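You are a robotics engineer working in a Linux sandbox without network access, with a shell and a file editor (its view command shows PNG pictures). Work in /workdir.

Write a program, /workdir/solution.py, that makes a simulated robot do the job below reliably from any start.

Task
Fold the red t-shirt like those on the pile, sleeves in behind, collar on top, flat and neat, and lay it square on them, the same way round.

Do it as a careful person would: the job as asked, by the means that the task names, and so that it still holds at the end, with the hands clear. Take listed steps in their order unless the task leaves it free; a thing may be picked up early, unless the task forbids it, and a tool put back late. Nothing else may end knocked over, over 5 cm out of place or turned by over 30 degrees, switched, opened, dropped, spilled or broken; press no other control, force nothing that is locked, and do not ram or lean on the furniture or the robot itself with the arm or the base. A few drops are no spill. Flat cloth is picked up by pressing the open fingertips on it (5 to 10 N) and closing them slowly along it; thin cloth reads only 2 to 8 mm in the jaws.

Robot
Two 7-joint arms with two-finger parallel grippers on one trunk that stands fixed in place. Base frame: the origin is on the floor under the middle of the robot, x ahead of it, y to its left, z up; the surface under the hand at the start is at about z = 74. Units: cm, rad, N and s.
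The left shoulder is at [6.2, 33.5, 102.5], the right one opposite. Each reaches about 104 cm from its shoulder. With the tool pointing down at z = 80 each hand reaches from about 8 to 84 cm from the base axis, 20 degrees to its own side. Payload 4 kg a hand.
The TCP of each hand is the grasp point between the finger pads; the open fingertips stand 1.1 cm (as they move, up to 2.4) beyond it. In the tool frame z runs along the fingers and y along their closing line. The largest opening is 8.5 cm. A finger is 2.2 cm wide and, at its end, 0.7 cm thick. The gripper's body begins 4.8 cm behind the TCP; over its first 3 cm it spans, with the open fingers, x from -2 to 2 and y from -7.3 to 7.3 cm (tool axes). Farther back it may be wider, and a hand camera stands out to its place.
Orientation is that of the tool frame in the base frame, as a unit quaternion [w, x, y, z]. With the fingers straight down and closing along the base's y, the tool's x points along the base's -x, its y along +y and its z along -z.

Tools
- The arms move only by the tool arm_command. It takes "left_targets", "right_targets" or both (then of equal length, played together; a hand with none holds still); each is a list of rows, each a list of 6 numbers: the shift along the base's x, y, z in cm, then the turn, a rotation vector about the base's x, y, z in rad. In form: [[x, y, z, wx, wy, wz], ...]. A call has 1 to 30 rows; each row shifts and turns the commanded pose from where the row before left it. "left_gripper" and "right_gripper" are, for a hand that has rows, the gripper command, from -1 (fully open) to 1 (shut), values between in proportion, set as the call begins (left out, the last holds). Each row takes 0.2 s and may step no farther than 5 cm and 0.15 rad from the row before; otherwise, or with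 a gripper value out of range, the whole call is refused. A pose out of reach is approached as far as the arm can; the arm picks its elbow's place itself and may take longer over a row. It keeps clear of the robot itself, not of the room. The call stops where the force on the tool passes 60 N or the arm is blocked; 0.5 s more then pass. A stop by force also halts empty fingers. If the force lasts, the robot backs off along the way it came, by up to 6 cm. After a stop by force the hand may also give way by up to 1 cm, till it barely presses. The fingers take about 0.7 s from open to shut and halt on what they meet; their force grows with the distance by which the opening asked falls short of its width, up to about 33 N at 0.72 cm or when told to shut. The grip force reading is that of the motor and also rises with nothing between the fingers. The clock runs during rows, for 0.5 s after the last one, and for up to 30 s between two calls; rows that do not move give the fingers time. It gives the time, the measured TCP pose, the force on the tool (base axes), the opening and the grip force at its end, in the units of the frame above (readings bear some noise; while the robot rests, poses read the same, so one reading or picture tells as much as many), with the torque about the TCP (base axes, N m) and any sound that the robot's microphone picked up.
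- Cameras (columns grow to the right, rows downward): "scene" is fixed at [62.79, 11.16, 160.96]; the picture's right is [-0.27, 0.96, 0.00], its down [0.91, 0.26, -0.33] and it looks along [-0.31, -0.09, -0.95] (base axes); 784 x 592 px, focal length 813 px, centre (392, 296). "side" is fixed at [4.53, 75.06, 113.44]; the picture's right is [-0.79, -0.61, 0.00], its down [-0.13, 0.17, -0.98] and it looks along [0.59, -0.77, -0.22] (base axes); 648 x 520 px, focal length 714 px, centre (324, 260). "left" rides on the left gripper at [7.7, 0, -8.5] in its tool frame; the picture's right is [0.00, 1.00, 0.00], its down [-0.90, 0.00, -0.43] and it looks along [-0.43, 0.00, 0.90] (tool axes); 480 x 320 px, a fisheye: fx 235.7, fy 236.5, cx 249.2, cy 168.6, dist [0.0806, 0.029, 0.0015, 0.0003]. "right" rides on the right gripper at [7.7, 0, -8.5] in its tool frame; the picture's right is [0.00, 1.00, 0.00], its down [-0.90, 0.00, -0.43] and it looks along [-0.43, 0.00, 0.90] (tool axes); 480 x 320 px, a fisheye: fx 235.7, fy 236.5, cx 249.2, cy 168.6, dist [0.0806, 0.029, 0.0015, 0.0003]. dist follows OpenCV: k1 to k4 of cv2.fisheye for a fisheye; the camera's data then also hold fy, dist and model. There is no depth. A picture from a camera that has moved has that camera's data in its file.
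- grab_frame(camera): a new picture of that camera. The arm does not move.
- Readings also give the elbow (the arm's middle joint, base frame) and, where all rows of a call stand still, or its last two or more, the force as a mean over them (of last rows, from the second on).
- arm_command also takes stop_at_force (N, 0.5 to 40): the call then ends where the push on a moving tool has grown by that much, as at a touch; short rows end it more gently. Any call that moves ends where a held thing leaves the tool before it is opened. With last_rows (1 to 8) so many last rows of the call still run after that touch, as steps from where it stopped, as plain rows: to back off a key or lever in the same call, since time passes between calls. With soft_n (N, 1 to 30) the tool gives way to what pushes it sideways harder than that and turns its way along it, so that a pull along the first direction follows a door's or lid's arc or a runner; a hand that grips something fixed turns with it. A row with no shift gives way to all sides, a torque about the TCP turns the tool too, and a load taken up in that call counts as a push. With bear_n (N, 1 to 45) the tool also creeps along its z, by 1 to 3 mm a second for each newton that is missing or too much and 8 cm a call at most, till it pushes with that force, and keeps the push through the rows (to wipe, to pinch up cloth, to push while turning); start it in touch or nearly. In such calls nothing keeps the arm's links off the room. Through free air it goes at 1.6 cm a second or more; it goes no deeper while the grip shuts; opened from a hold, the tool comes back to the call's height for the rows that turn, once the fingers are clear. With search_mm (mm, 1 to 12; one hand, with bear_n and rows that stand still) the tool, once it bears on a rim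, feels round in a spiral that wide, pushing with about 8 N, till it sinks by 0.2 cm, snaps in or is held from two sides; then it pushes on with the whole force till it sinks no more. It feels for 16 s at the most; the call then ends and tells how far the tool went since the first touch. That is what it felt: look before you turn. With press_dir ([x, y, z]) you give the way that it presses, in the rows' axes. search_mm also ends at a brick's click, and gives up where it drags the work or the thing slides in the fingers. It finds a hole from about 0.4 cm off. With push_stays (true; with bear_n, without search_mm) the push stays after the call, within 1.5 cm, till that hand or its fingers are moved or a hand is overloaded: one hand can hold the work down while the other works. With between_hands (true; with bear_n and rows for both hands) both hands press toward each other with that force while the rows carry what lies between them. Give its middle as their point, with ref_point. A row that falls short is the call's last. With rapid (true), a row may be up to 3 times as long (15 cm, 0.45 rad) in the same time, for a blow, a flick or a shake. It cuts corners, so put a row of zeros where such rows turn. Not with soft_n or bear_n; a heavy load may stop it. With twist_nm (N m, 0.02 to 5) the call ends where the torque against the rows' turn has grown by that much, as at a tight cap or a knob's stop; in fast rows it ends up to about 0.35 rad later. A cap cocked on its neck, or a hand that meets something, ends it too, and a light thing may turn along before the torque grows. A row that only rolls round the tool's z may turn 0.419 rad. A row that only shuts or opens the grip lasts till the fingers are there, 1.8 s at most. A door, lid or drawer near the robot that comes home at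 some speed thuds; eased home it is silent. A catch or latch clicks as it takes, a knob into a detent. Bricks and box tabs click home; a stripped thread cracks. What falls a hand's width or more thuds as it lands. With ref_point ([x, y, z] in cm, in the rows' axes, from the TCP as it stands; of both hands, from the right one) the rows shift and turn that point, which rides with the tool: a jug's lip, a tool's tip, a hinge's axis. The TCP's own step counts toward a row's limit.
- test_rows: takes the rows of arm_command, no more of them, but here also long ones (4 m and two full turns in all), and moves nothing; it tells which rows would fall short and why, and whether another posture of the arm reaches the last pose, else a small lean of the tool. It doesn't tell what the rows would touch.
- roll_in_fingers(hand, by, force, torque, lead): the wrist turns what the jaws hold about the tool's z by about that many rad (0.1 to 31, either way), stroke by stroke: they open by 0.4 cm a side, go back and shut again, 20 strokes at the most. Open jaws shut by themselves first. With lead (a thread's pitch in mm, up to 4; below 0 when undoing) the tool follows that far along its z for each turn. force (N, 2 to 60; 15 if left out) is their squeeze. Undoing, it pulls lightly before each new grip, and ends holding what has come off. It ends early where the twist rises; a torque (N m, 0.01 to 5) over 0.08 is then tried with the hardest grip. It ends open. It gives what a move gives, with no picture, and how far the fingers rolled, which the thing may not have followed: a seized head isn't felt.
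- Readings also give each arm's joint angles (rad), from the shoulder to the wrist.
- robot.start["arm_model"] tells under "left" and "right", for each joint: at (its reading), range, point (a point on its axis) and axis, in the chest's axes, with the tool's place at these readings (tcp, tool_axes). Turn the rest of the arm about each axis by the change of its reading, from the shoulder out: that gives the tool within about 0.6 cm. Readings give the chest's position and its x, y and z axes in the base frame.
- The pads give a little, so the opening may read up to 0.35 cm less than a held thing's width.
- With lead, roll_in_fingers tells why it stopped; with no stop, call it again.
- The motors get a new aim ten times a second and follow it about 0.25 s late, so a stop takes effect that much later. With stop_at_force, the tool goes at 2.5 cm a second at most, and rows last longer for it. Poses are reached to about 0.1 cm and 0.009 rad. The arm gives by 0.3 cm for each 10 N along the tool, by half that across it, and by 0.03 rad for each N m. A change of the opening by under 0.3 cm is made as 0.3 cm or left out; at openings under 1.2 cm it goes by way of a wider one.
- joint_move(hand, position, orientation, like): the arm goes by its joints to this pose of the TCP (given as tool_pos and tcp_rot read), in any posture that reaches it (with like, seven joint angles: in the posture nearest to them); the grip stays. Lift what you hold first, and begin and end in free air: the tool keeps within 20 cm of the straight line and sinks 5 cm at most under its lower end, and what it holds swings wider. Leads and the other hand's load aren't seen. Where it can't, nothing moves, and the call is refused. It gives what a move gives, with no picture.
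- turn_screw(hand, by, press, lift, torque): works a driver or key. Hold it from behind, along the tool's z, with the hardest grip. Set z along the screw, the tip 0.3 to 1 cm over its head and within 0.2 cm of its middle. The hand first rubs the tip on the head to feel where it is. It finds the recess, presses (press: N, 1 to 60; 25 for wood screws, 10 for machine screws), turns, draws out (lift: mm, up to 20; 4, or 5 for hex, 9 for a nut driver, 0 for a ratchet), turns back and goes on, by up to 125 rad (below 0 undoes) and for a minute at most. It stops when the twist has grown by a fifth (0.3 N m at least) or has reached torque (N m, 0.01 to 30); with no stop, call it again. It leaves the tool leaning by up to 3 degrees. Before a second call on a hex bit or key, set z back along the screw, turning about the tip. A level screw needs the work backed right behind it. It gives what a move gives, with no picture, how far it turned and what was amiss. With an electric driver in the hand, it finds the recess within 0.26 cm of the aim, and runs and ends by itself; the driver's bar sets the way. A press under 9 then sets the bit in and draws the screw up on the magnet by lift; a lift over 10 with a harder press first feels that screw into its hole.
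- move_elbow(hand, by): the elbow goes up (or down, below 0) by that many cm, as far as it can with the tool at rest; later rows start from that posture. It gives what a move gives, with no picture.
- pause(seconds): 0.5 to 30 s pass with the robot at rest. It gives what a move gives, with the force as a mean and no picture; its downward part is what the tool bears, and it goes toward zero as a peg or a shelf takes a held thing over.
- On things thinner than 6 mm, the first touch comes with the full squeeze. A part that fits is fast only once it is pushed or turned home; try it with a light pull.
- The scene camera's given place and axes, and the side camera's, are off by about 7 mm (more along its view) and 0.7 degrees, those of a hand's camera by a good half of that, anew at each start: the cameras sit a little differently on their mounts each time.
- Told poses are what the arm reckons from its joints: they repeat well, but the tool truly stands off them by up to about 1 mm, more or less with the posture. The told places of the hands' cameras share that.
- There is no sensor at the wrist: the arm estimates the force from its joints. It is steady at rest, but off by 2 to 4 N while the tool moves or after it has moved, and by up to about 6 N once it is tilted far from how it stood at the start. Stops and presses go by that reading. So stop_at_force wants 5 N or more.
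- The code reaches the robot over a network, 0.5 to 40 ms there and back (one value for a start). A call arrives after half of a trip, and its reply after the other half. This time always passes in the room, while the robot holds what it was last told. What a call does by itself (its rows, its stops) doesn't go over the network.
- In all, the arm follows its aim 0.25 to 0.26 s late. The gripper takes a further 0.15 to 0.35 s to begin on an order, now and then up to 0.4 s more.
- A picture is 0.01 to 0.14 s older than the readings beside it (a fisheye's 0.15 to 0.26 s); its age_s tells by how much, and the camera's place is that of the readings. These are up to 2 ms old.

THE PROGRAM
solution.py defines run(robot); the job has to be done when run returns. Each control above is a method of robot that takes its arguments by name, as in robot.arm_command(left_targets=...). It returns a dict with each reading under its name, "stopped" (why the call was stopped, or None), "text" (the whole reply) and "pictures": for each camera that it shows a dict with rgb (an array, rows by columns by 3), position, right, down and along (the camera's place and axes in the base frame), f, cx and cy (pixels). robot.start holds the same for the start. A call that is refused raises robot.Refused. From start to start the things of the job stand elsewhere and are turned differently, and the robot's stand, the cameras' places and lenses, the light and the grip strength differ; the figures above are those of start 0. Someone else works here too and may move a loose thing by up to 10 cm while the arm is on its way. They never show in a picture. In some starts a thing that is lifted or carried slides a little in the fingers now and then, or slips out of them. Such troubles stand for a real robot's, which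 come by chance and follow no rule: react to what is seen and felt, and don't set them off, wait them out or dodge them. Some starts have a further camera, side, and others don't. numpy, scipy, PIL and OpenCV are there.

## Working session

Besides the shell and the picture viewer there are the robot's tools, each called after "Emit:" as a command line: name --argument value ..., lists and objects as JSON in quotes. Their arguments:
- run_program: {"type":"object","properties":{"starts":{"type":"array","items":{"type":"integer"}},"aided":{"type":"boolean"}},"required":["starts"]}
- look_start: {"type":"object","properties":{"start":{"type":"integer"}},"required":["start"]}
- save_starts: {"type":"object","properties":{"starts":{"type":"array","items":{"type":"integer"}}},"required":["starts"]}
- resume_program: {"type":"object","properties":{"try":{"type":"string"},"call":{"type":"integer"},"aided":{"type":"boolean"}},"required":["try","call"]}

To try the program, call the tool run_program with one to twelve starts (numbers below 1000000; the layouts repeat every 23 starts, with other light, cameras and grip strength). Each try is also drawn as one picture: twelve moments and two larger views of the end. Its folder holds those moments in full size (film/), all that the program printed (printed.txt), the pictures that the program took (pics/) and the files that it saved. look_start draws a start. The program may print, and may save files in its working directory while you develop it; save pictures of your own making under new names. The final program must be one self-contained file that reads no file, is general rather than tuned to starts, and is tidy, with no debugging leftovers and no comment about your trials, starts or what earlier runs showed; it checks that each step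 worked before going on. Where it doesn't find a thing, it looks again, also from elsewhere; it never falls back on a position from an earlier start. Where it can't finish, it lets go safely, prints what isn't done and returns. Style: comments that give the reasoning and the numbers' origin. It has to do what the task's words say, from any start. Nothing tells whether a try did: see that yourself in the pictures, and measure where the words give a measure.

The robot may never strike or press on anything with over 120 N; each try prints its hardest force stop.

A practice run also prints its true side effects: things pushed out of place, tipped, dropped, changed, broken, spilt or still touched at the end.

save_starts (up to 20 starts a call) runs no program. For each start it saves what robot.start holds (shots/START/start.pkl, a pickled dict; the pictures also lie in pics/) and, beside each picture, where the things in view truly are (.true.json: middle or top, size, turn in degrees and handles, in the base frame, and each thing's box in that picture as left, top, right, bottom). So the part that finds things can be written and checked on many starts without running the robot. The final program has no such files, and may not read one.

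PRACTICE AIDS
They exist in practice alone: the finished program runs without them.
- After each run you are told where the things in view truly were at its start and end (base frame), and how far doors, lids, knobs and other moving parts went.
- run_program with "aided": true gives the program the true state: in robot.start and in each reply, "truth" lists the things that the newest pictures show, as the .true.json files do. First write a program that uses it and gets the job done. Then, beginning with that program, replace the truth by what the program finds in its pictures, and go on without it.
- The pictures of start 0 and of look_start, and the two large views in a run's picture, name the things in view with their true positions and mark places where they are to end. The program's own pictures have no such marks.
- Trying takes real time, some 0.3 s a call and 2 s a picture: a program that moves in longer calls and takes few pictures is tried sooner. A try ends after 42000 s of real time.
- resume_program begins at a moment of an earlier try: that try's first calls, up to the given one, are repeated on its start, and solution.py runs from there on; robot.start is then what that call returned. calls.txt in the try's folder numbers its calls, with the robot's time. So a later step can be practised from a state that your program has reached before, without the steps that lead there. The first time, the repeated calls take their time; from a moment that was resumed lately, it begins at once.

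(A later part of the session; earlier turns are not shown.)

```bash
cd /workdir; ls; ls w | head -100; wc -l w/a_motion.py w/b_vision.py w/c_plan.py w/c_job.py w/x_log.py w/x_var.py; cat w/build.sh
```

```text
__pycache__
pics
runs
shots
solution.py
start0
w
a_motion.py
b_vision.py
build.sh
c_job.py
c_plan.py
cam.py
crop.py
ds.pkl
ds.py
e2.py
e3.py
h1.py
h2.py
h3.py
h4.py
h5.py
h6.py
h7.py
lib0.py
m1.pkl
m1.py
m2.py
m3.py
m_scene0.png
m_scene1.png
mock.py
mock2.py
mock3.py
mont.py
o1.png
o1.py
old10_b_vision.py
old10_c_job.py
old11_b_vision.py
old11_c_job.py
old2_a_motion.py
old2_c_job.py
old3_a_motion.py
old3_b_vision.py
old3_c_job.py
old4_a_motion.py
old4_b_vision.py
old4_c_job.py
old5_a_motion.py
old5_b_vision.py
old5_c_job.py
old6_a_motion.py
old6_b_vision.py
old6_c_job.py
old7_a_motion.py
old7_b_vision.py
old7_c_job.py
old7_c_plan.py
old8_a_motion.py
old8_b_vision.py
old8_c_job.py
old8_c_plan.py
old9_a_motion.py
old9_b_vision.py
old9_c_job.py
old9_c_plan.py
old_c_job.py
p1.py
p2.py
p3.py
p4.py
ps.log
q1.py
q2.py
q3.py
q4.py
red.py
rs.py
s.png
s2.png
scenes
sheet.py
st1.py
st2.py
t1.py
t2.py
t3.py
t4.py
t5.py
t6.py
t7.py
t8.py
t9.py
tr.py
v6.py
v6b.py
x_b10.py
x_b11.py
x_b12.py
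x_b4.py
x_b5.py
x_b6.py
x_b7.py
x_b8.py
x_b9.py
  295 w/a_motion.py
  306 w/b_vision.py
  156 w/c_plan.py
  702 w/c_job.py
  127 w/x_log.py
   11 w/x_var.py
 1597 total
#!/bin/bash
# build.sh minutes extra-files...
m=$1; shift
cd /workdir/w; cat a_motion.py b_vision.py c_plan.py c_job.py x_log.py "$@" > /workdir/solution.py
echo "DEADLINE=$(( $(date +%s) + m*60 ))" >> /workdir/solution.py
```

```bash
cd /workdir; cat w/a_motion.py
```

```text
"""Folds the red t-shirt and lays it on the pile.

The heap is drawn out and spread by its corners till the hem lies free. Hung by the hem, the shirt
is laid flat on its face. Both sides are folded onto its back and the shoulders onto the hem, and
both hands carry it to the pile. Lengths are in cm, angles in rad.
"""
import re
from contextlib import suppress
from functools import cache
from itertools import product

import cv2
import numpy as np
from scipy import ndimage
from scipy.spatial.transform import Rotation

LEFT, RIGHT = "left", "right"
HANDS = (LEFT, RIGHT)
SIDE = {LEFT: 1, RIGHT: -1}
OTHER = {LEFT: RIGHT, RIGHT: LEFT}
UP = np.array([0.0, 0.0, 1.0])


class Mishap(Exception):
    """A step did not work as planned; the job starts again from a fresh look."""


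class Missed(Mishap):
    """The cloth was not where the fingers went for it; the step can be tried again."""


def require(condition, otherwise):
    if not condition:
        raise Mishap(otherwise)


# ---------------------------------------------------------------- plane geometry

def unit(a):
    return np.stack([np.cos(a), np.sin(a)], -1)


def angle(v):
    v = np.asarray(v)
    return np.arctan2(v[..., 1], v[..., 0])


def wrap(a):
    return (a + np.pi) % (2 * np.pi) - np.pi


def length(v):
    return np.linalg.norm(v, axis=-1)


def placed(place, points):
    """Points (u ahead, v to the left) of the frame place = (x, y, turn), in the base frame."""
    place, points = np.asarray(place, float), np.asarray(points, float)
    ahead, left = unit(place[..., 2]), unit(place[..., 2] + np.pi / 2)
    return place[..., :2] + points[..., :1] * ahead + points[..., 1:] * left


def seen_from(place, points):
    """The inverse of placed."""
    d = np.asarray(points, float) - place[:2]
    return np.stack([d @ unit(place[2]), d @ unit(place[2] + np.pi / 2)], -1)


def ahead_of(place, by):
    return place + np.r_[by * unit(place[2]), 0]


def mirrored(half):
    return half + [(u, -v) for u, v in half[::-1]]


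def lattice(us, vs):
    return np.stack(np.meshgrid(us, vs, indexing="ij"), -1)


def along_line(points, step):
    """Evenly spaced points along a polyline."""
    points = np.asarray(points, float)
    run = np.r_[0, np.cumsum(length(np.diff(points, axis=0)))]
    at = np.arange(0, run[-1], step)
    return np.stack([np.interp(at, run, column) for column in points.T], -1)


# ---------------------------------------------------------------- the arms
# A pose is (x, y, z, heading, lean x, lean y): the place of the shut fingertips, the compass
# direction of the camera's side of the hand, and how far the fingers point away from straight down.

SHOULDER = {hand: np.array([6.2, 33.4 * SIDE[hand], 102.5]) for hand in HANDS}
UPPER_ARM, FOREARM, HAND_LENGTH = 42.1, 31.45, 33.35    # from the joints of the arm model
FULL_STRETCH = 71.0                                     # shoulder to wrist; the elbow is straight at 73.5
TIP = 2.4                                               # shut fingertips beyond the TCP
CAMERA = np.array([7.7, 0.0, -8.5 - TIP])               # from the fingertips, in tool axes
WIDE_OPEN = 8.5


def tool_axes(pose):
    c, s = unit(pose[3])
    straight_down = np.array([[c, s, 0], [s, -c, 0], [0, 0, -1.0]])
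    return Rotation.from_rotvec([pose[5], -pose[4], 0]).as_matrix() @ straight_down


def bearing(hand, point):
    return angle(np.asarray(point)[..., :2] - SHOULDER[hand][:2])


def raised(pose, by):
    return pose + np.array([0, 0, by, 0, 0, 0])


def nearer_hand(point):
    return min(HANDS, key=lambda hand: length(point - SHOULDER[hand][:2]))


def wrist(point, lean):
    tilt = length(lean)[..., None]
    return point - HAND_LENGTH * np.concatenate([lean * np.sinc(tilt / np.pi), -np.cos(tilt)], -1)


def stretch(hand, point, lean):
    return length(wrist(point, lean) - SHOULDER[hand])


def cramp(hand, point, lean):
    """How far the wrist is too near. The elbow shuts at 30 cm, and an upright upper arm makes
    the shoulder spin round: the wrist keeps 7.5 cm more than a forearm from that elbow."""
    arm = wrist(point, lean) - SHOULDER[hand]
    return np.maximum(np.maximum(33 - length(arm), FOREARM + 7.5 - length(arm - UPPER_ARM * UP)), 0)


def elbow(hand, joint):
    """The elbow's place for a wrist at `joint`: up, in the upright plane through shoulder and wrist."""
    reach = length(joint - SHOULDER[hand])[..., None]
    arm = (joint - SHOULDER[hand]) / reach
    above = UP - arm * arm[..., 2:]
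    rise = np.arccos(np.minimum((reach ** 2 + UPPER_ARM ** 2 - FOREARM ** 2) / (2 * reach * UPPER_ARM), 1))
    return SHOULDER[hand] + UPPER_ARM * (np.cos(rise) * arm + np.sin(rise) * above / length(above)[..., None])


def in_air(hand, xy, z, heading, lean=(0.0, 0.0)):
    """The pose at a point with the given lean, changed along the arm as little as the arm allows."""
    point, extra = np.r_[xy, z], np.arange(-0.9, 1.8, 0.01)
    # At the very end of its reach the hand has to point along the arm.
    leans = np.clip(2 - extra / 0.6, 0, 1)[:, None] * lean + extra[:, None] * unit(bearing(hand, xy))
    need, joint = stretch(hand, point, leans), wrist(point, leans)
    bend = np.arccos(np.clip(((joint - elbow(hand, joint)) * (point - joint)).sum(1) / FOREARM / HAND_LENGTH, -1, 1))
    # The wrist bends by 2.04 rad at most.
    beyond = np.maximum(need - max(69.0, need.min() + 0.6), 0) + cramp(hand, point, leans) + 200 * np.maximum(bend - 1.97, 0)
    return np.r_[point, heading, leans[np.argmin(beyond + np.abs(extra))]]


def facing_out(hand, xy, heading, later=0.0):
    """Of the two headings along a line, the one that points away from the shoulder halfway
    through a later turn of the wrist."""
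    out = bearing(hand, xy) - later / 2
    return out + (heading - out + np.pi / 2) % np.pi - np.pi / 2


def on_cloth(hand, xy, z, heading, opening, lean=np.zeros(2)):
    """The pose that sets the open fingers down at height z, or None if out of reach.

    To reach farther the hand adds to the given lean only square to its closing line, which keeps
    both tips at their heights; where that is not enough, its heading gives way toward the arm's.
    """
    pitch, roll = lean @ unit(heading), lean @ unit(heading + np.pi / 2)
    short = np.interp(opening, [0, 2, 4, 6, 8.5], [0, 0.05, 0.23, 0.55, 1.3])    # open fingers are shorter
    z += (opening / 2 + 0.35) * abs(np.sin(roll)) - short
    off = heading - bearing(hand, xy)
    way = 1 if abs(off) < np.pi / 2 else -1
    for share, most in ((0, 0.6), (0.25, 0.6), (0.5, 0.6), (0.75, 0.7), (1, 1.1)):
        turned = heading - share * ((off + np.pi / 2) % np.pi - np.pi / 2)
        # Leaning back by over 0.6 rad would bring the camera down on the table.
        for tilt in way * np.arange(way * pitch, most if way > 0 else 0.6, 0.02):
            # A leaning finger, 2.2 cm wide, stands on one corner.
            point = np.r_[xy + 0.5 * np.clip(4 * tilt, -1, 1) * unit(turned), z + 1.1 * abs(np.sin(tilt))]
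            lean = tilt * unit(turned) + roll * unit(turned + np.pi / 2)
            if max(stretch(hand, point + dz * UP, lean) for dz in (0, 2.5)) < FULL_STRETCH:
                return np.r_[point, turned, lean]
    return None


class Arms:
    """Moves the hands through poses and keeps track of where they were sent."""

    def __init__(self, robot):
        self.robot, self.reading = robot, robot.start
        self.aim = {hand: self.unwound(hand) for hand in HANDS}
        self.mount = {hand: np.zeros(6) for hand in HANDS}

    def call(self, control, **arguments):
        try:
            self.reading = control(**arguments)
        except self.robot.Refused as refusal:
            raise Mishap("a move was refused: %s" % refusal) from None

    def unwound(self, hand):
        """The measured pose; the last joint tells which way round its heading is wound."""
        wound = -SIDE[hand] * self.reading[hand + "_joint angles"][6]
        return self.measured(hand, bearing(hand, self.reading[hand + "_tool_pos"]) + wound)

    def untangle(self):
        """An arm whose shoulder is turned round backward soon meets its limits: turn it forward."""
        for hand in HANDS:
            if abs(self.reading[hand + "_joint angles"][0]) > 1.5:
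                pose = np.r_[SHOULDER[hand] + (40, 0, 4), 0, 0, 0]
                turn = np.roll(Rotation.from_matrix(tool_axes(pose)).as_quat(), 1)
                self.call(self.robot.joint_move, hand=hand, position=(pose[:3] + TIP * UP).tolist(),
                          orientation=turn.tolist(), like=[0, 0.35, 0, 1.45, 0, 1.4, 0])
                self.aim[hand] = self.unwound(hand)

    def raise_elbows(self):
        """Over many moves an elbow drifts sideways, toward the other arm or a wall: bring it back up."""
        for hand in HANDS:
            pose = self.aim[hand]
            square = unit(bearing(hand, wrist(pose[:3], pose[4:])) + np.pi / 2)
            if abs((self.reading[hand + "_elbow"] - SHOULDER[hand])[:2] @ square) > 12:
                self.call(self.robot.move_elbow, hand=hand, by=30)

    def measured(self, hand, heading):
        axes = Rotation.from_quat(np.roll(self.reading[hand + "_tcp_rot"], -1)).as_matrix()
        fingers = axes[:, 2]
        lean = unit(angle(fingers)) * np.arccos(np.clip(-fingers[2], -1, 1))
        upright = Rotation.from_rotvec([-lean[1], lean[0], 0]).apply(axes[:, 0])
        tip = self.reading[hand + "_tool_pos"] + TIP * fingers
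        return np.r_[tip, heading + wrap(angle(upright) - heading), lean]

    def opening(self, hand):
        return self.reading[hand + "_gripper_width"]

    def holds(self, hand):
        """Shut fingers read 0 when empty, and from 0.07 to 1 with cloth between them."""
        return 0.03 < self.opening(hand) < 1.8

    def holds_firmly(self, hand):
        """Fingers that stall on under 2 mm of cloth before their force has built up lose it."""
        return self.holds(hand) and (self.opening(hand) > 0.2 or self.reading[hand + "_gripper_force"] > 8)

    @staticmethod
    def rows(start, end, count):
        poses = np.linspace(start, end, count + 1)
        axes = np.array([tool_axes(pose) for pose in poses])
        shifts = np.diff(poses[:, :3] - TIP * axes[:, :, 2], axis=0)
        turns = Rotation.from_matrix(axes[1:] @ axes[:-1].transpose(0, 2, 1)).as_rotvec()
        return np.hstack([shifts, turns])

    def move(self, paths, opening=None, patience=5, **options):
        """Takes each hand through its list of poses, all in step; opening is set at the start."""
        rows, sent = {hand: [] for hand in paths}, {hand: [self.aim[hand]] for hand in paths}
        for poses in zip(*paths.values()):
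            count = 1
            while True:
                leg = {h: self.rows(sent[h][-1], pose, count) for h, pose in zip(paths, poses)}
                every = np.vstack(list(leg.values()))
                excess = max(length(every[:, :3]).max() / 4.95, length(every[:, 3:]).max() / 0.148)
                if excess <= 1:
                    break
                count = max(count + 1, int(count * excess))
            for hand, pose in zip(paths, poses):
                rows[hand] += leg[hand].tolist()
                sent[hand] += list(np.linspace(sent[hand][-1], pose, count + 1)[1:])
        total = max(map(len, rows.values()), default=0)
        if opening is not None:
            options.update({hand + "_gripper": 1 - 2 * opening / WIDE_OPEN for hand in paths})
        for first in range(0, total, 30):
            last = min(first + 30, total)
            targets = {hand + "_targets": rows[hand][first:last] for hand in paths}
            self.call(self.robot.arm_command, **targets, **options)
            # A row that the arm can't quite reach ends the call; a few such rows are passed over.
            short = re.search(r"out of reach.*?row (\d+)", self.reading["text"])
            last, trouble = first + int(short[1]) if short else last, self.reading["stopped"]
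            for hand in paths:
                passed = np.array(sent[hand][first:last + 1])
                nearest = passed[np.argmin(length(passed[:, :3] - self.reading[hand + "_tool_pos"]))]
                self.aim[hand] = self.measured(hand, nearest[3])
                if length(self.aim[hand][:3] - passed[-1, :3]) > 3 or short and not patience:
                    trouble = trouble or "the %s hand fell short" % hand
            require(not trouble, trouble)
            if short:
                return self.move({hand: sent[hand][last + 1:] for hand in paths}, None, patience - 1, **options)
            self.aim.update({hand: sent[hand][last] for hand in paths})

    def picture(self, hand):
        """A picture by this hand's camera, with balls that cover the other arm."""
        shot = dict(self.robot.grab_frame(camera=hand)["pictures"][hand], hand=hand)
        pose = self.aim[OTHER[hand]]
        axes = tool_axes(pose)
        limb = [pose[:3] - 4 * axes[:, 2], pose[:3] - HAND_LENGTH * axes[:, 2],
                self.reading[OTHER[hand] + "_elbow"], SHOULDER[OTHER[hand]]]
        shot["balls"] = [(point, 7.5) for point in along_line(limb, 7)] + [(pose[:3] + axes @ CAMERA, 5)]
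        return remounted(shot, self.mount[hand])
```

```bash
cd /workdir; cat w/b_vision.py
```

```text
# ---------------------------------------------------------------- seeing

CAMERA_AXES = ("right", "down", "along")


def resample(shot, points):
    """A fisheye picture's colours at these points, and how well it sees each (0: not at all)."""
    rays = (points - shot["position"]).astype(np.float32)
    x, y, z = (rays @ np.float32(shot[axis]) for axis in CAMERA_AXES)
    off_axis = np.hypot(x, y) + 1e-6
    theta = np.arctan2(off_axis, z)
    scale = theta * np.polyval(np.r_[shot["dist"][::-1], 1].astype(np.float32), theta ** 2) / off_axis
    col = np.float32(shot["cx"] + shot["f"] * scale * x)
    row = np.float32(shot["cy"] + shot["fy"] * scale * y)
    rgb = cv2.remap(np.ascontiguousarray(shot["rgb"][..., :3]), col, row, cv2.INTER_LINEAR)
    # The fingers fill the picture from 25 rows under its centre on.
    border = np.minimum(np.minimum(col, shot["rgb"].shape[1] - 1 - col), np.minimum(row, shot["cy"] + 22 - row))
    distance = length(rays)
    weight = np.clip(border / 12, 0, 1) * (rays[..., 2] / distance) ** 4 * (30 / distance) ** 2
    for centre, radius in shot["balls"]:
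        to_ball = np.float32(centre - shot["position"])
        nearest = np.clip(rays @ to_ball / distance, 0, distance)
        weight[to_ball @ to_ball - 2 * nearest * (rays @ to_ball) / distance + nearest ** 2 < radius ** 2] = 0
    return rgb, weight


def chroma(rgb):
    """log(R/G) and log(G/B): these stay the same in light and shade."""
    return -np.diff(np.log(np.float32(rgb) + 4), axis=-1)


def redness(rgb):
    """1 for the shirt, 0 for all else. log(RB/G^2) is about 0.6 for red and 0 or less for wood."""
    tint = chroma(rgb)
    return np.clip((np.minimum(tint[..., 0] - tint[..., 1], tint[..., 0] - 0.2) - 0.1) / 0.3, 0, 1)


def disc(radius):
    return cv2.getStructuringElement(cv2.MORPH_ELLIPSE, (2 * int(radius) + 1,) * 2)


def remounted(shot, error):
    """The picture's data with the camera shifted (cm) and turned (rad) along its own axes."""
    axes = np.array([shot[name] for name in CAMERA_AXES])
    turned = Rotation.from_rotvec(error[3:] @ axes).apply(axes)
    return dict(shot, position=shot["position"] + error[:3] @ axes, **dict(zip(CAMERA_AXES, turned)))


def grain_of(rgb, valid, blur):
    """The fine pattern of light and dark in the valid part of a picture; `blur` is its size in cells."""
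    light, valid = np.log(rgb.sum(-1, dtype=np.float32) + 30), np.float32(valid)
    fine, coarse = (cv2.GaussianBlur(light * valid, (0, 0), s) / (cv2.GaussianBlur(valid, (0, 0), s) + 1e-6)
                    for s in (blur, 2 * blur))
    return fine - coarse


def mount_errors(shots, points, bare, cell):
    """The error of each hand camera's mount: that which makes the grain of the bare table fall
    on the same places in all pictures. Least squares, from coarse to fine."""
    expected = np.tile([0.4, 0.4, 0.4, 0.006, 0.006, 0.006], 2)     # 4 mm and 0.35 degrees
    errors = np.zeros(12)
    for blur in np.array([0.8, 0.8, 0.8, 0.5, 0.5, 0.5, 0.3, 0.3, 0.3]) / cell:
        grains, weights, slopes = [], [], []
        for shot in shots:
            own = slice(0, 6) if shot["hand"] == LEFT else slice(6, 12)
            shot = remounted(shot, errors[own])
            rgb, weight = resample(shot, points)
            valid = np.float32(bare & (weight > 0))
            grain, weight = grain_of(rgb, valid, blur), np.sqrt(weight) * cv2.erode(valid, disc(3 * blur))
            # How the grain at each point changes if the ray to it shifts or turns with the camera.
            rays, (dx, dy) = (points - shot["position"])[::2, ::2], np.array(np.gradient(grain, cell))[:, ::2, ::2]
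            change = np.dstack([-dx, -dy, (dx * rays[..., 0] + dy * rays[..., 1]) / rays[..., 2]])
            axes = np.array([shot[name] for name in CAMERA_AXES])
            slope = np.zeros(dx.shape + (12,))
            slope[..., own] = np.dstack([change @ axes.T, np.cross(rays, change) @ axes.T])
            grains.append(grain[::2, ::2, None]), weights.append(weight[::2, ::2, None]), slopes.append(slope)
        weights = np.array(weights)
        both = np.concatenate([slopes, grains], -1)
        both -= (both * weights).sum(0) / (weights.sum(0) + 1e-9)
        # Shadows and glints differ between the pictures, and count less.
        rows = (both * np.sqrt(weights / (1 + (both[..., 12:] / 0.01) ** 2)))[weights[..., 0] > 0] / 0.05
        normal = rows.T @ rows
        errors -= np.linalg.solve(normal[:12, :12] + np.diag(expected ** -2.0), normal[:12, 12] + errors / expected ** 2)
    return {LEFT: errors[:6], RIGHT: errors[6:]}


class TopView:
    """Several pictures thrown onto the level z and merged, as if seen from straight above."""

    def __init__(self, shots, centre, half, z, cell=0.2):
        self.cell, self.z, self.origin = cell, z, np.asarray(centre[:2], float) - half
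        steps = np.arange(0, 2 * half, cell)
        self.xy = self.origin + lattice(steps, steps)
        points = np.dstack([self.xy, np.full(self.xy.shape[:2], z)])
        self.layers = [resample(shot, points) for shot in shots]
        self.weight = sum(weight for _, weight in self.layers)

    def merged(self, score):
        return sum(score(rgb) * weight for rgb, weight in self.layers) / (self.weight + 1e-9)

    def at(self, image, points):
        """The image's values at points of the base frame."""
        index = np.rint((np.asarray(points) - self.origin) / self.cell).astype(int)
        index = np.clip(index, 0, image.shape[0] - 1)
        return image[index[..., 0], index[..., 1]]

    def shape(self, mask, thinnest=0.4):
        """The largest patch of a mask, or None if there is none."""
        mask = cv2.morphologyEx(np.uint8(mask), cv2.MORPH_OPEN, disc(thinnest / self.cell))
        contours, _ = cv2.findContours(mask, cv2.RETR_EXTERNAL, cv2.CHAIN_APPROX_NONE)
        contour = max(contours, key=cv2.contourArea, default=None)
        if contour is None or cv2.contourArea(contour) * self.cell ** 2 < 40:
            return None
        return Shape(self, contour)

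    def red(self):
        return self.shape(self.merged(redness) > 0.5)


def relief(shots, centre, levels):
    """The red cloth's heights round a point, and where they lie: for each patch of 1.5 cm, the level at
    which its grain falls on the same places in pairs of pictures. Both pictures of a pair have the
    same heading, so that an error of the camera's mount shifts them alike."""
    agreement = []
    for z in levels:
        view = TopView(shots, centre, 16, z)
        valid = [cv2.erode(np.uint8((redness(rgb) > 0.5) & (weight > 0)), disc(0.6 / view.cell)) for rgb, weight in view.layers]
        grains = np.array([own * grain_of(rgb, own, 0.25 / view.cell) for (rgb, _), own in zip(view.layers, valid)])
        common, total = (cv2.GaussianBlur(image.sum(0), (0, 0), 1.5 / view.cell) for image in (grains[::2] * grains[1::2], grains ** 2))
        agreement.append(common / (total + 1e-9))
    return levels[np.argmax(agreement, 0)], view.xy


class Shape:
    """A patch on a top view, with its outline running anticlockwise in steps of STEP."""

    STEP = 0.5

    def __init__(self, view, contour):
        self.view = view
        self.mask = cv2.drawContours(np.zeros(view.weight.shape, np.uint8), [contour], 0, 1, -1)
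        self.area = self.mask.sum() * view.cell ** 2
        self.middle = view.xy[self.mask > 0].mean(0)
        inner, outer = (cv2.distanceTransform(m, cv2.DIST_L2, 5) for m in (self.mask, 1 - self.mask))
        self.signed = (inner - outer - (self.mask - 0.5)) * view.cell
        points = view.origin + contour[:, 0, ::-1] * view.cell
        if cv2.contourArea(np.float32(points), True) < 0:
            points = points[::-1]
        points = sum(np.roll(points, k, 0) for k in range(-2, 3)) / 5
        self.outline = along_line(np.vstack([points, points[:1]]), self.STEP)

    def depth(self, points):
        """How far inside the outline the points lie (below 0: outside)."""
        return self.view.at(self.signed, points)

    def whole(self):
        """Whether the pictures show all round the patch."""
        unseen = np.pad(self.view.weight[1:-1, 1:-1] <= 0, 1, constant_values=True)
        return not (unseen & (self.signed > -1)).any()

    def edge(self, start, direction):
        """The point where a ray from inside leaves the patch."""
        ray = start + np.arange(0, 60, 0.1)[:, None] * direction
        return ray[np.argmax(self.depth(ray) < 0)]

    def sides(self, place, us):
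        """How far the patch reaches to the left and to the right of a frame's axis, at each u."""
        ways, middles = unit(place[2] + np.array([1, -1]) * np.pi / 2), placed(place, [(u, 0) for u in us])
        return np.array([[length(self.edge(middle, way) - middle) for way in ways] for middle in middles])

    def corners(self):
        """The outline's points where it turns by over 0.4 rad within 3.5 cm."""
        k = int(3.5 / self.STEP)
        turn = wrap(angle(np.roll(self.outline, -k, 0) - self.outline)
                    - angle(self.outline - np.roll(self.outline, k, 0)))
        around = np.max([np.roll(turn, shift) for shift in range(-k, k + 1)], 0)
        return self.outline[(turn >= around) & (turn >= min(0.4, turn.max()))]

    def corner_near(self, point):
        return min(self.corners(), key=lambda corner: length(corner - point))

    def inside_of(self, tip, by):
        """The point `by` in from a tip, toward the middle of the cloth round it, and that direction."""
        near = tip + lattice(*[np.arange(-4, 4.1, 0.25)] * 2).reshape(-1, 2)
        near = near[(length(near - tip) < 4) & (self.depth(near) > 0)]
        inward = angle(near.mean(0) - tip)
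        return tip + by * unit(inward), inward

    def fit(self, border, place, shift, turn):
        """The place, near the given one, that lays the border on the outline, and the mean misfit."""
        for _ in range(4):
            steps = np.linspace(-1, 1, 13)
            grid = np.stack(np.meshgrid(shift * steps, shift * steps, turn * steps), -1).reshape(-1, 3)
            points = placed((place + grid)[:, None], border)
            # Beyond 2 cm a point belongs to some other edge, and must not pull.
            misfit = np.minimum(np.abs(self.depth(points)), 2).mean(1) + 1e-3 * length(grid[:, :2])
            place = place + grid[np.argmin(misfit)]
            shift, turn = shift / 3, turn / 3
        return place, misfit.min()


class Box:
    """A rectangle on the table: its place (middle and direction) and size."""

    def __init__(self, place, long, wide):
        self.place, self.long, self.wide = place, long, wide

    def distance(self, points):
        """How far points lie outside it (below 0: inside)."""
        beyond = np.abs(seen_from(self.place, points)) - (self.long / 2, self.wide / 2)
        return length(np.maximum(beyond, 0)) + np.minimum(beyond.max(-1), 0)


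def find_table_and_pile(view, shirt):
    """The table top as a Box, and the patch on it that is neither wood nor red (or None)."""
    tint = np.dstack([view.merged(lambda rgb: chroma(rgb)[..., k]) for k in (0, 1)])
    wood = np.median(tint[(length(view.xy - shirt.middle) < 35) & (view.weight > 0)], axis=0)
    warmth = tint @ wood / (wood @ wood)
    light = view.merged(lambda rgb: np.log(rgb.sum(-1) + 30.0))
    dyed = (length(tint - warmth[..., None].clip(0, 1) * wood) > 0.3) & (view.weight > 0)
    plain = (view.weight > 0) & (cv2.dilate(np.uint8(dyed), disc(3 / view.cell)) == 0)
    # Going out from the shirt in each direction, the table ends at the first long straight line
    # across which colour and brightness jump: by 0.4 or more, where planks and shadows give 0.25.
    out, across, turns = np.arange(4, 120, 0.5), np.arange(-30, 30.1, 2), np.radians(np.arange(360))
    edges = []
    for turn in turns:
        points = placed(np.r_[shirt.middle, turn], lattice(out, across))
        warm, bright, known = (view.at(image, points) for image in (warmth, light, plain))
        jump = (warm[:-4] - warm[4:] + np.abs(bright[:-4] - bright[4:])) * (known[:-4] & known[4:])
        line = np.percentile(jump, 40, axis=1)
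        first = np.argmax(line >= min(0.35, 0.9 * line.max()))
        at = first + np.argmax(line[first:first + 5])
        edges.append((out[at + 2], np.minimum(jump[at], 1).mean()) if line[at] > 0.15 else (out[-1], 0))
    edges = np.array(edges).reshape(4, 90, 2)
    best = np.argmax(edges[..., 1].sum(0))
    ahead, left, behind, right = edges[:, best, 0]
    middle = placed(np.r_[shirt.middle, turns[best]], ((ahead - behind) / 2, (left - right) / 2))
    table = Box(np.r_[middle, turns[best]], ahead + behind, left + right)
    other = (length(tint - wood) > 0.3) & (view.weight > 0) & (table.distance(view.xy) < -2) & (shirt.signed < -1)
    return table, view.shape(other & dyed, thinnest=4) or view.shape(other, thinnest=6)


def folded_outline(long, wide):
    """A folded shirt round its middle. The shoulders slope by 2 cm and the neck dips by 1.1."""
    u, v = long / 2, wide / 2
    half = [(-u, 0), (0.5 - u, v - 1.2), (2 - u, v - 0.6), (u - 2, v), (u - 1, 6.2), (u, 5.1), (u - 0.8, 2.8), (u - 1.1, 0)]
    return along_line(half + [(a, -b) for a, b in half[-2::-1]], 0.7)


class Folded(Box):
    """The box of a folded shirt, directed toward its collar; that may be known to lie `about` so."""

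    def __init__(self, shape, about=None):
        self.shape, self.area, fits = shape, shape.area, []
        turns = np.radians(cv2.minAreaRect(np.float32(shape.outline))[2]) + np.arange(4) * np.pi / 2
        for turn in turns if about is None else [turns[np.argmax(np.cos(turns - about))]]:
            place = np.r_[shape.middle, wrap(turn)]
            own = seen_from(place, shape.outline)
            place[:2] = placed(place, (own.min(0) + own.max(0)) / 2)
            fits.append(shape.fit(folded_outline(*np.ptp(own, axis=0)), place, 1.0, 0.1))
        self.place, self.misfit = min(fits, key=lambda fit: fit[1])
        self.long, self.wide = np.ptp(seen_from(self.place, shape.outline), axis=0)


# The red shirt laid flat, measured in pictures of it. Its own frame lies in its middle, with u
# running from the collar to the hem.
SHIRT_LENGTH, SHIRT_WIDTH = 43.0, 30.5
HALF = SHIRT_LENGTH / 2
HEM_CORNER, SLEEVE_TIP = np.array([HALF, SHIRT_WIDTH / 2]), np.array([-11, 24.2])
SHIRT = mirrored([HEM_CORNER, (-3.3, 15.6), (-2.6, 19.8), SLEEVE_TIP, (-17, 14.5), (-20.3, 6.4), (-HALF, 5.3), (-20.4, 2)])


def match_shirt(shirt):
    """The place of a flat shirt that has most of its outline in common with a partly folded one,
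    and that share of it. Cloth outside the flat shirt counts against a place."""
    border = along_line(SHIRT + SHIRT[:1], 2.0)
    outward = unit(angle(np.roll(border, -1, 0) - np.roll(border, 1, 0)) - np.pi / 2)
    spots, matches = shirt.middle + lattice(*[np.arange(-12, 12.1, 1.2)] * 2).reshape(-1, 2), []
    for turn in np.radians(np.arange(-180, 180, 4)):
        places = np.c_[spots, np.full(len(spots), turn)]
        inner, outer, beyond = (shirt.depth(placed(places[:, None], border + by * outward)) > 0 for by in (-1.3, 1.3, 3.5))
        share = (inner & ~outer).mean(1) - beyond.mean(1)
        matches.append((places[np.argmax(share)], share.max()))
    return max(matches, key=lambda match: match[1])


def seam_strength(view, curve, places):
    """For each place of a curve, how much darker the cloth is on it than 0.6 cm to either side."""
    brightness = cv2.GaussianBlur(view.merged(lambda rgb: np.log(rgb.sum(-1) + 12.0)), (0, 0), 0.15 / view.cell)
    normal = unit(angle(np.gradient(curve, axis=0)) + np.pi / 2)
    on, inner, outer = (view.at(brightness, placed(places[:, None], curve + k * normal)) for k in (0, -0.6, 0.6))
    return np.clip(np.minimum(inner, outer) - on, -0.04, 0.04).mean(1)


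def find_neck(view, guess):
    """The front neckline's place (midway between the collar's tips) near a guess, and how
    clearly it stands out from the plain cloth, in standard deviations."""
    arc = np.linspace(-1.25, 1.25, 31)
    curve = np.stack([-5.6 * np.cos(arc), 5.7 * np.sin(arc)], -1)
    grid = np.stack(np.meshgrid(np.arange(-2.5, 2.6, 0.2), np.arange(-4, 4.1, 0.2), [0]), -1).reshape(-1, 3)
    places = np.c_[placed(guess, grid[:, :2]), guess[2] + grid[:, 2]]
    strength = seam_strength(view, curve, places)
    spread = 1.5 * np.median(np.abs(strength - np.median(strength)))
    return places[np.argmax(strength)], (strength.max() - np.median(strength)) / spread
```

```bash
cd /workdir; cat w/c_plan.py
```

```text
# ---------------------------------------------------------------- planning
# A cost tells, for each of many places of the shirt, how awkward a step is: 0 is easy, 10 is hard.
# The shirt's place is its middle, directed from the collar to the hem.

TABLE_Z = 74.0          # as the task gives it; good enough for planning, and felt before any pinch
CUFF_AT = -9.6          # the sleeves' ends are pinched this far along the shirt, near their tips
CUFF_SLANT = 0.3        # the sleeves' ends face this far from square, toward the hem
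PACKET_ROLL = 0.28      # the lean that sets one finger on the folded shirt (1 cm up) and one beside it, 4 cm off
# The shirt is taken by its sides three times, and drawn that way: {distance: cost} for each time.
# A sleeve is tucked under by up to 5 cm, and unrolls as the shirt moves off it by twice that.
UNROLL = {4: 25, 8: 8, 11: 0.5, 13: 0, 15: 0.3, 18: 0.7, 21: 1.2}
DRAWS = (UNROLL, UNROLL, {0: 0, 3: 1, 6: 1.3, 9: 1.6, 12: 1.9})
# Before it is folded in half it may be pulled nearer by its shoulders: {distance: cost}.
PULLS = {0: 0, 4: 0.6, 8: 0.8, 12: 1, 16: 1.2, 20: 1.5, 24: 1.9}

GRID_START, GRID_STEP, GRID_SIZE = np.array([30, -60, -1.5]), np.array([3, 3, 0.1]), (20, 43, 31)
GRID = GRID_START + GRID_STEP * np.indices(GRID_SIZE).reshape(3, -1).T


def tabled(costs):
    """A function that looks up costs given on GRID. They are blurred a little, since cloth lands
    about 1 cm and 0.04 rad off its aim."""
    table = ndimage.gaussian_filter(costs.reshape(GRID_SIZE), 0.4)
    return lambda places: ndimage.map_coordinates(table, ((places - GRID_START) / GRID_STEP).T, order=1, cval=1e4)


def shifted(places, u, v):
    return np.c_[placed(places, (u, v)), places[:, 2]]


def posture(hand, xy, height=0.0, inward=None, roll=0.0):
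    """The cost of having the fingertips at the points xy, and points along the arm there.
    A hand that pinches along the direction `inward` may lean for reach only square to it."""
    tip = np.c_[xy, np.full(len(xy), TABLE_Z + height + 2.5)]
    way = unit(bearing(hand, xy) if inward is None else facing_out(hand, xy, inward + np.pi / 2))
    aside = 0 if inward is None else roll * unit(inward)
    # The least lean that brings the wrist within reach, by the law of cosines.
    span = np.c_[xy - HAND_LENGTH * aside, tip[:, 2]] - SHOULDER[hand]
    out, down = (span[:, :2] * way).sum(1), -span[:, 2]
    cosine = (length(span) ** 2 + HAND_LENGTH ** 2 - FULL_STRETCH ** 2) / (2 * HAND_LENGTH * np.hypot(out, down))
    tilt = np.clip(np.arctan2(out, down) - np.arccos(np.clip(cosine, -1, 1)), 0, 1.3 if height else 1.0)
    lean = tilt[:, None] * way + aside
    joint = wrist(tip, lean)
    bend = elbow(hand, joint)
    limb = np.concatenate([np.linspace(tip, joint, 5)[1:], np.linspace(joint, bend, 5)[1:],
                           np.linspace(bend, SHOULDER[hand], 5)[2:4]])
    # Pinches are sure up to a lean of 0.3 rad; held cloth minds a lean less.
    cost = (np.maximum(tilt - (0.6 if height else 0.3), 0) / 0.25) ** 2
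    cost += 5 * np.maximum(stretch(hand, tip, lean) - FULL_STRETCH, 0) ** 2 + (cramp(hand, tip, lean) / 5) ** 2
    return cost, np.float32(limb)


def strain(postures):
    """The cost of {hand: posture}. The arms must neither meet nor cross."""
    (left_cost, left), (right_cost, right) = postures[LEFT], postures[RIGHT]
    room = np.float32([7.5] * 8 + [6] * 2)[:, None]      # round hand and forearm, and round the upper arm
    gap = np.min([(np.sqrt(np.einsum("ijk,ijk->ij", right - point, right - point)) - room).min(0) - own
                  for point, own in zip(left, room)], 0)
    crossed = np.all([bearing(hand, right[3]) > bearing(hand, left[3]) for hand in HANDS], 0)
    return left_cost + right_cost + (np.minimum(gap, 0) / 1.5) ** 2 + 100 * crossed


def strain_at(points):
    """The cost of pinching at {hand: point}."""
    return strain({hand: posture(hand, point[None]) for hand, point in points.items()})[0]


def swapped(points):
    return {hand: points[OTHER[hand]] for hand in HANDS}


def side_by_side(places, u, v, height=0.0, inward=None, roll=0.0):
    """The cost of the hands at (u, v) and (u, -v); `inward` is the left one's, from the axis."""
    return strain({hand: posture(hand, placed(places, (u, side * v)), height,
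                                 None if inward is None else places[:, 2] + side * inward, roll)
                   for hand, side in SIDE.items()})


def one_side(places, at_cuff, cuff, corner, height=0.0):
    """The cost of the hands at a cuff and a hem corner that lie so far to the left of the axis."""
    inward = places[:, 2] - np.sign(cuff) * np.array([[np.pi / 2 + CUFF_SLANT], [np.pi / 2]])
    return strain({hand: posture(hand, placed(places, point), height, None if height else way)
                   for hand, point, way in zip((at_cuff, OTHER[at_cuff]), ((CUFF_AT, cuff), (19.3, corner)), inward)})


def least(costs):
    return np.min(list(costs.values()), 0)


def cheapest(costs):
    return min(costs, key=lambda choice: costs[choice][0])


class Planner:
    """Chooses where on the table to work, so that the later steps are in reach too."""

    def __init__(self, table, pile):
        self.table, self.pile = table, pile
        self.after_pull, self.after_draw = cache(self.after_pull), cache(self.after_draw)

    def crowding(self, places, points, slack=0):
        """The cost of having cloth at these points. It should lie 4 cm from the pile and the table's
        near edge, though `slack` less will do, and 11 cm (a hand) from edges where walls may stand."""

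        def to_edges(spots):
            own = seen_from(self.table.place, spots)
            return np.hstack([(self.table.long / 2, self.table.wide / 2) - sign * own for sign in (1, -1)])

        near, cost = np.argmin(to_edges(np.zeros(2))), 0
        for point in points:
            spot = placed(places, point)
            edges = to_edges(spot)
            lack = np.maximum(4 - np.minimum(edges[:, near], self.pile.distance(spot) - 1), 0)
            cost = cost + 0.2 * lack + (np.maximum(lack - slack, 0) / 1.5) ** 2
            cost = cost + (np.maximum(11 - np.delete(edges, near, 1).min(1), 0) / 2.5) ** 2
        return cost

    def best_place(self, cloth, steps):
        """The cheapest place for the outline `cloth`; `steps` gives the costs of working there."""
        outline = along_line(cloth + cloth[:1], 7)
        cost = 0.3 * np.abs(GRID[:, 2]) + self.crowding(GRID, np.vstack([outline, outline[::3] / 2, [(0, 0)]]), 2)
        return GRID[np.argmin(tabled(cost + steps(GRID))(GRID))]

    def side_costs(self, places, taken):
        """The cost of all that is left to do, for each way of taking the next side: (side, draw,
        hand at the cuff). `taken` lists the sides taken so far."""
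        costs, cuff = {}, 23 if taken else 20
        for side, hand in product([-taken[-1]] if taken else [1, -1], HANDS):
            now = one_side(places, hand, side * cuff, side * 14.7)
            now += self.crowding(places, [(CUFF_AT, side * (cuff + 1.6)), (19.3, side * 16.3)], 2)
            for draw, price in DRAWS[len(taken)].items():
                # In a draw the shirt also creeps 0.7 cm toward its hem.
                costs[side, draw, hand] = now + price + self.after_draw((*taken, side), hand)(shifted(places, 0.7, side * draw))
        return costs

    def after_draw(self, taken, hand):
        """The cost of all that follows the last of these draws. The sleeve in hand may pass over the pile."""
        side = taken[-1]
        cost = one_side(GRID, hand, side * 22, side * 14.7, 2) + self.crowding(GRID, [(CUFF_AT, side * 22)], 13)
        cost += self.crowding(GRID, [(u, side * 15) for u in (HALF, 9, -3)], 3) + self.crowding(GRID, [(-19, side * 9)], 6)
        if len(taken) > 1:
            cost += one_side(GRID, hand, -side * 4, side * 5.5, 2)
        return tabled(cost + least(self.side_costs(GRID, taken) if len(taken) < len(DRAWS) else self.half_costs(GRID)))

    def half_costs(self, places):
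        """The cost of folding in half and lifting, for each pull."""
        now = side_by_side(places, -19, 7.5, 0, 0) + self.crowding(places, mirrored([(-21, 7.5)]), 2)
        return {pull: now + price + self.after_pull()(shifted(places, -pull, 0)) for pull, price in PULLS.items()}

    def after_pull(self):
        """The cost of all that follows the pull. The shoulders in hand may pass the table's edge."""
        hands = side_by_side(GRID, -19, 7.5, 2) + side_by_side(GRID, 24, 7.5) + side_by_side(GRID, 19, 8, 0, -np.pi / 2, PACKET_ROLL)
        return tabled(hands + self.crowding(GRID, mirrored([(HALF + 7, 9), (19, 13), (0, 9)]), 1)
                      + self.crowding(GRID, mirrored([(-14, 9)]), 12))
```

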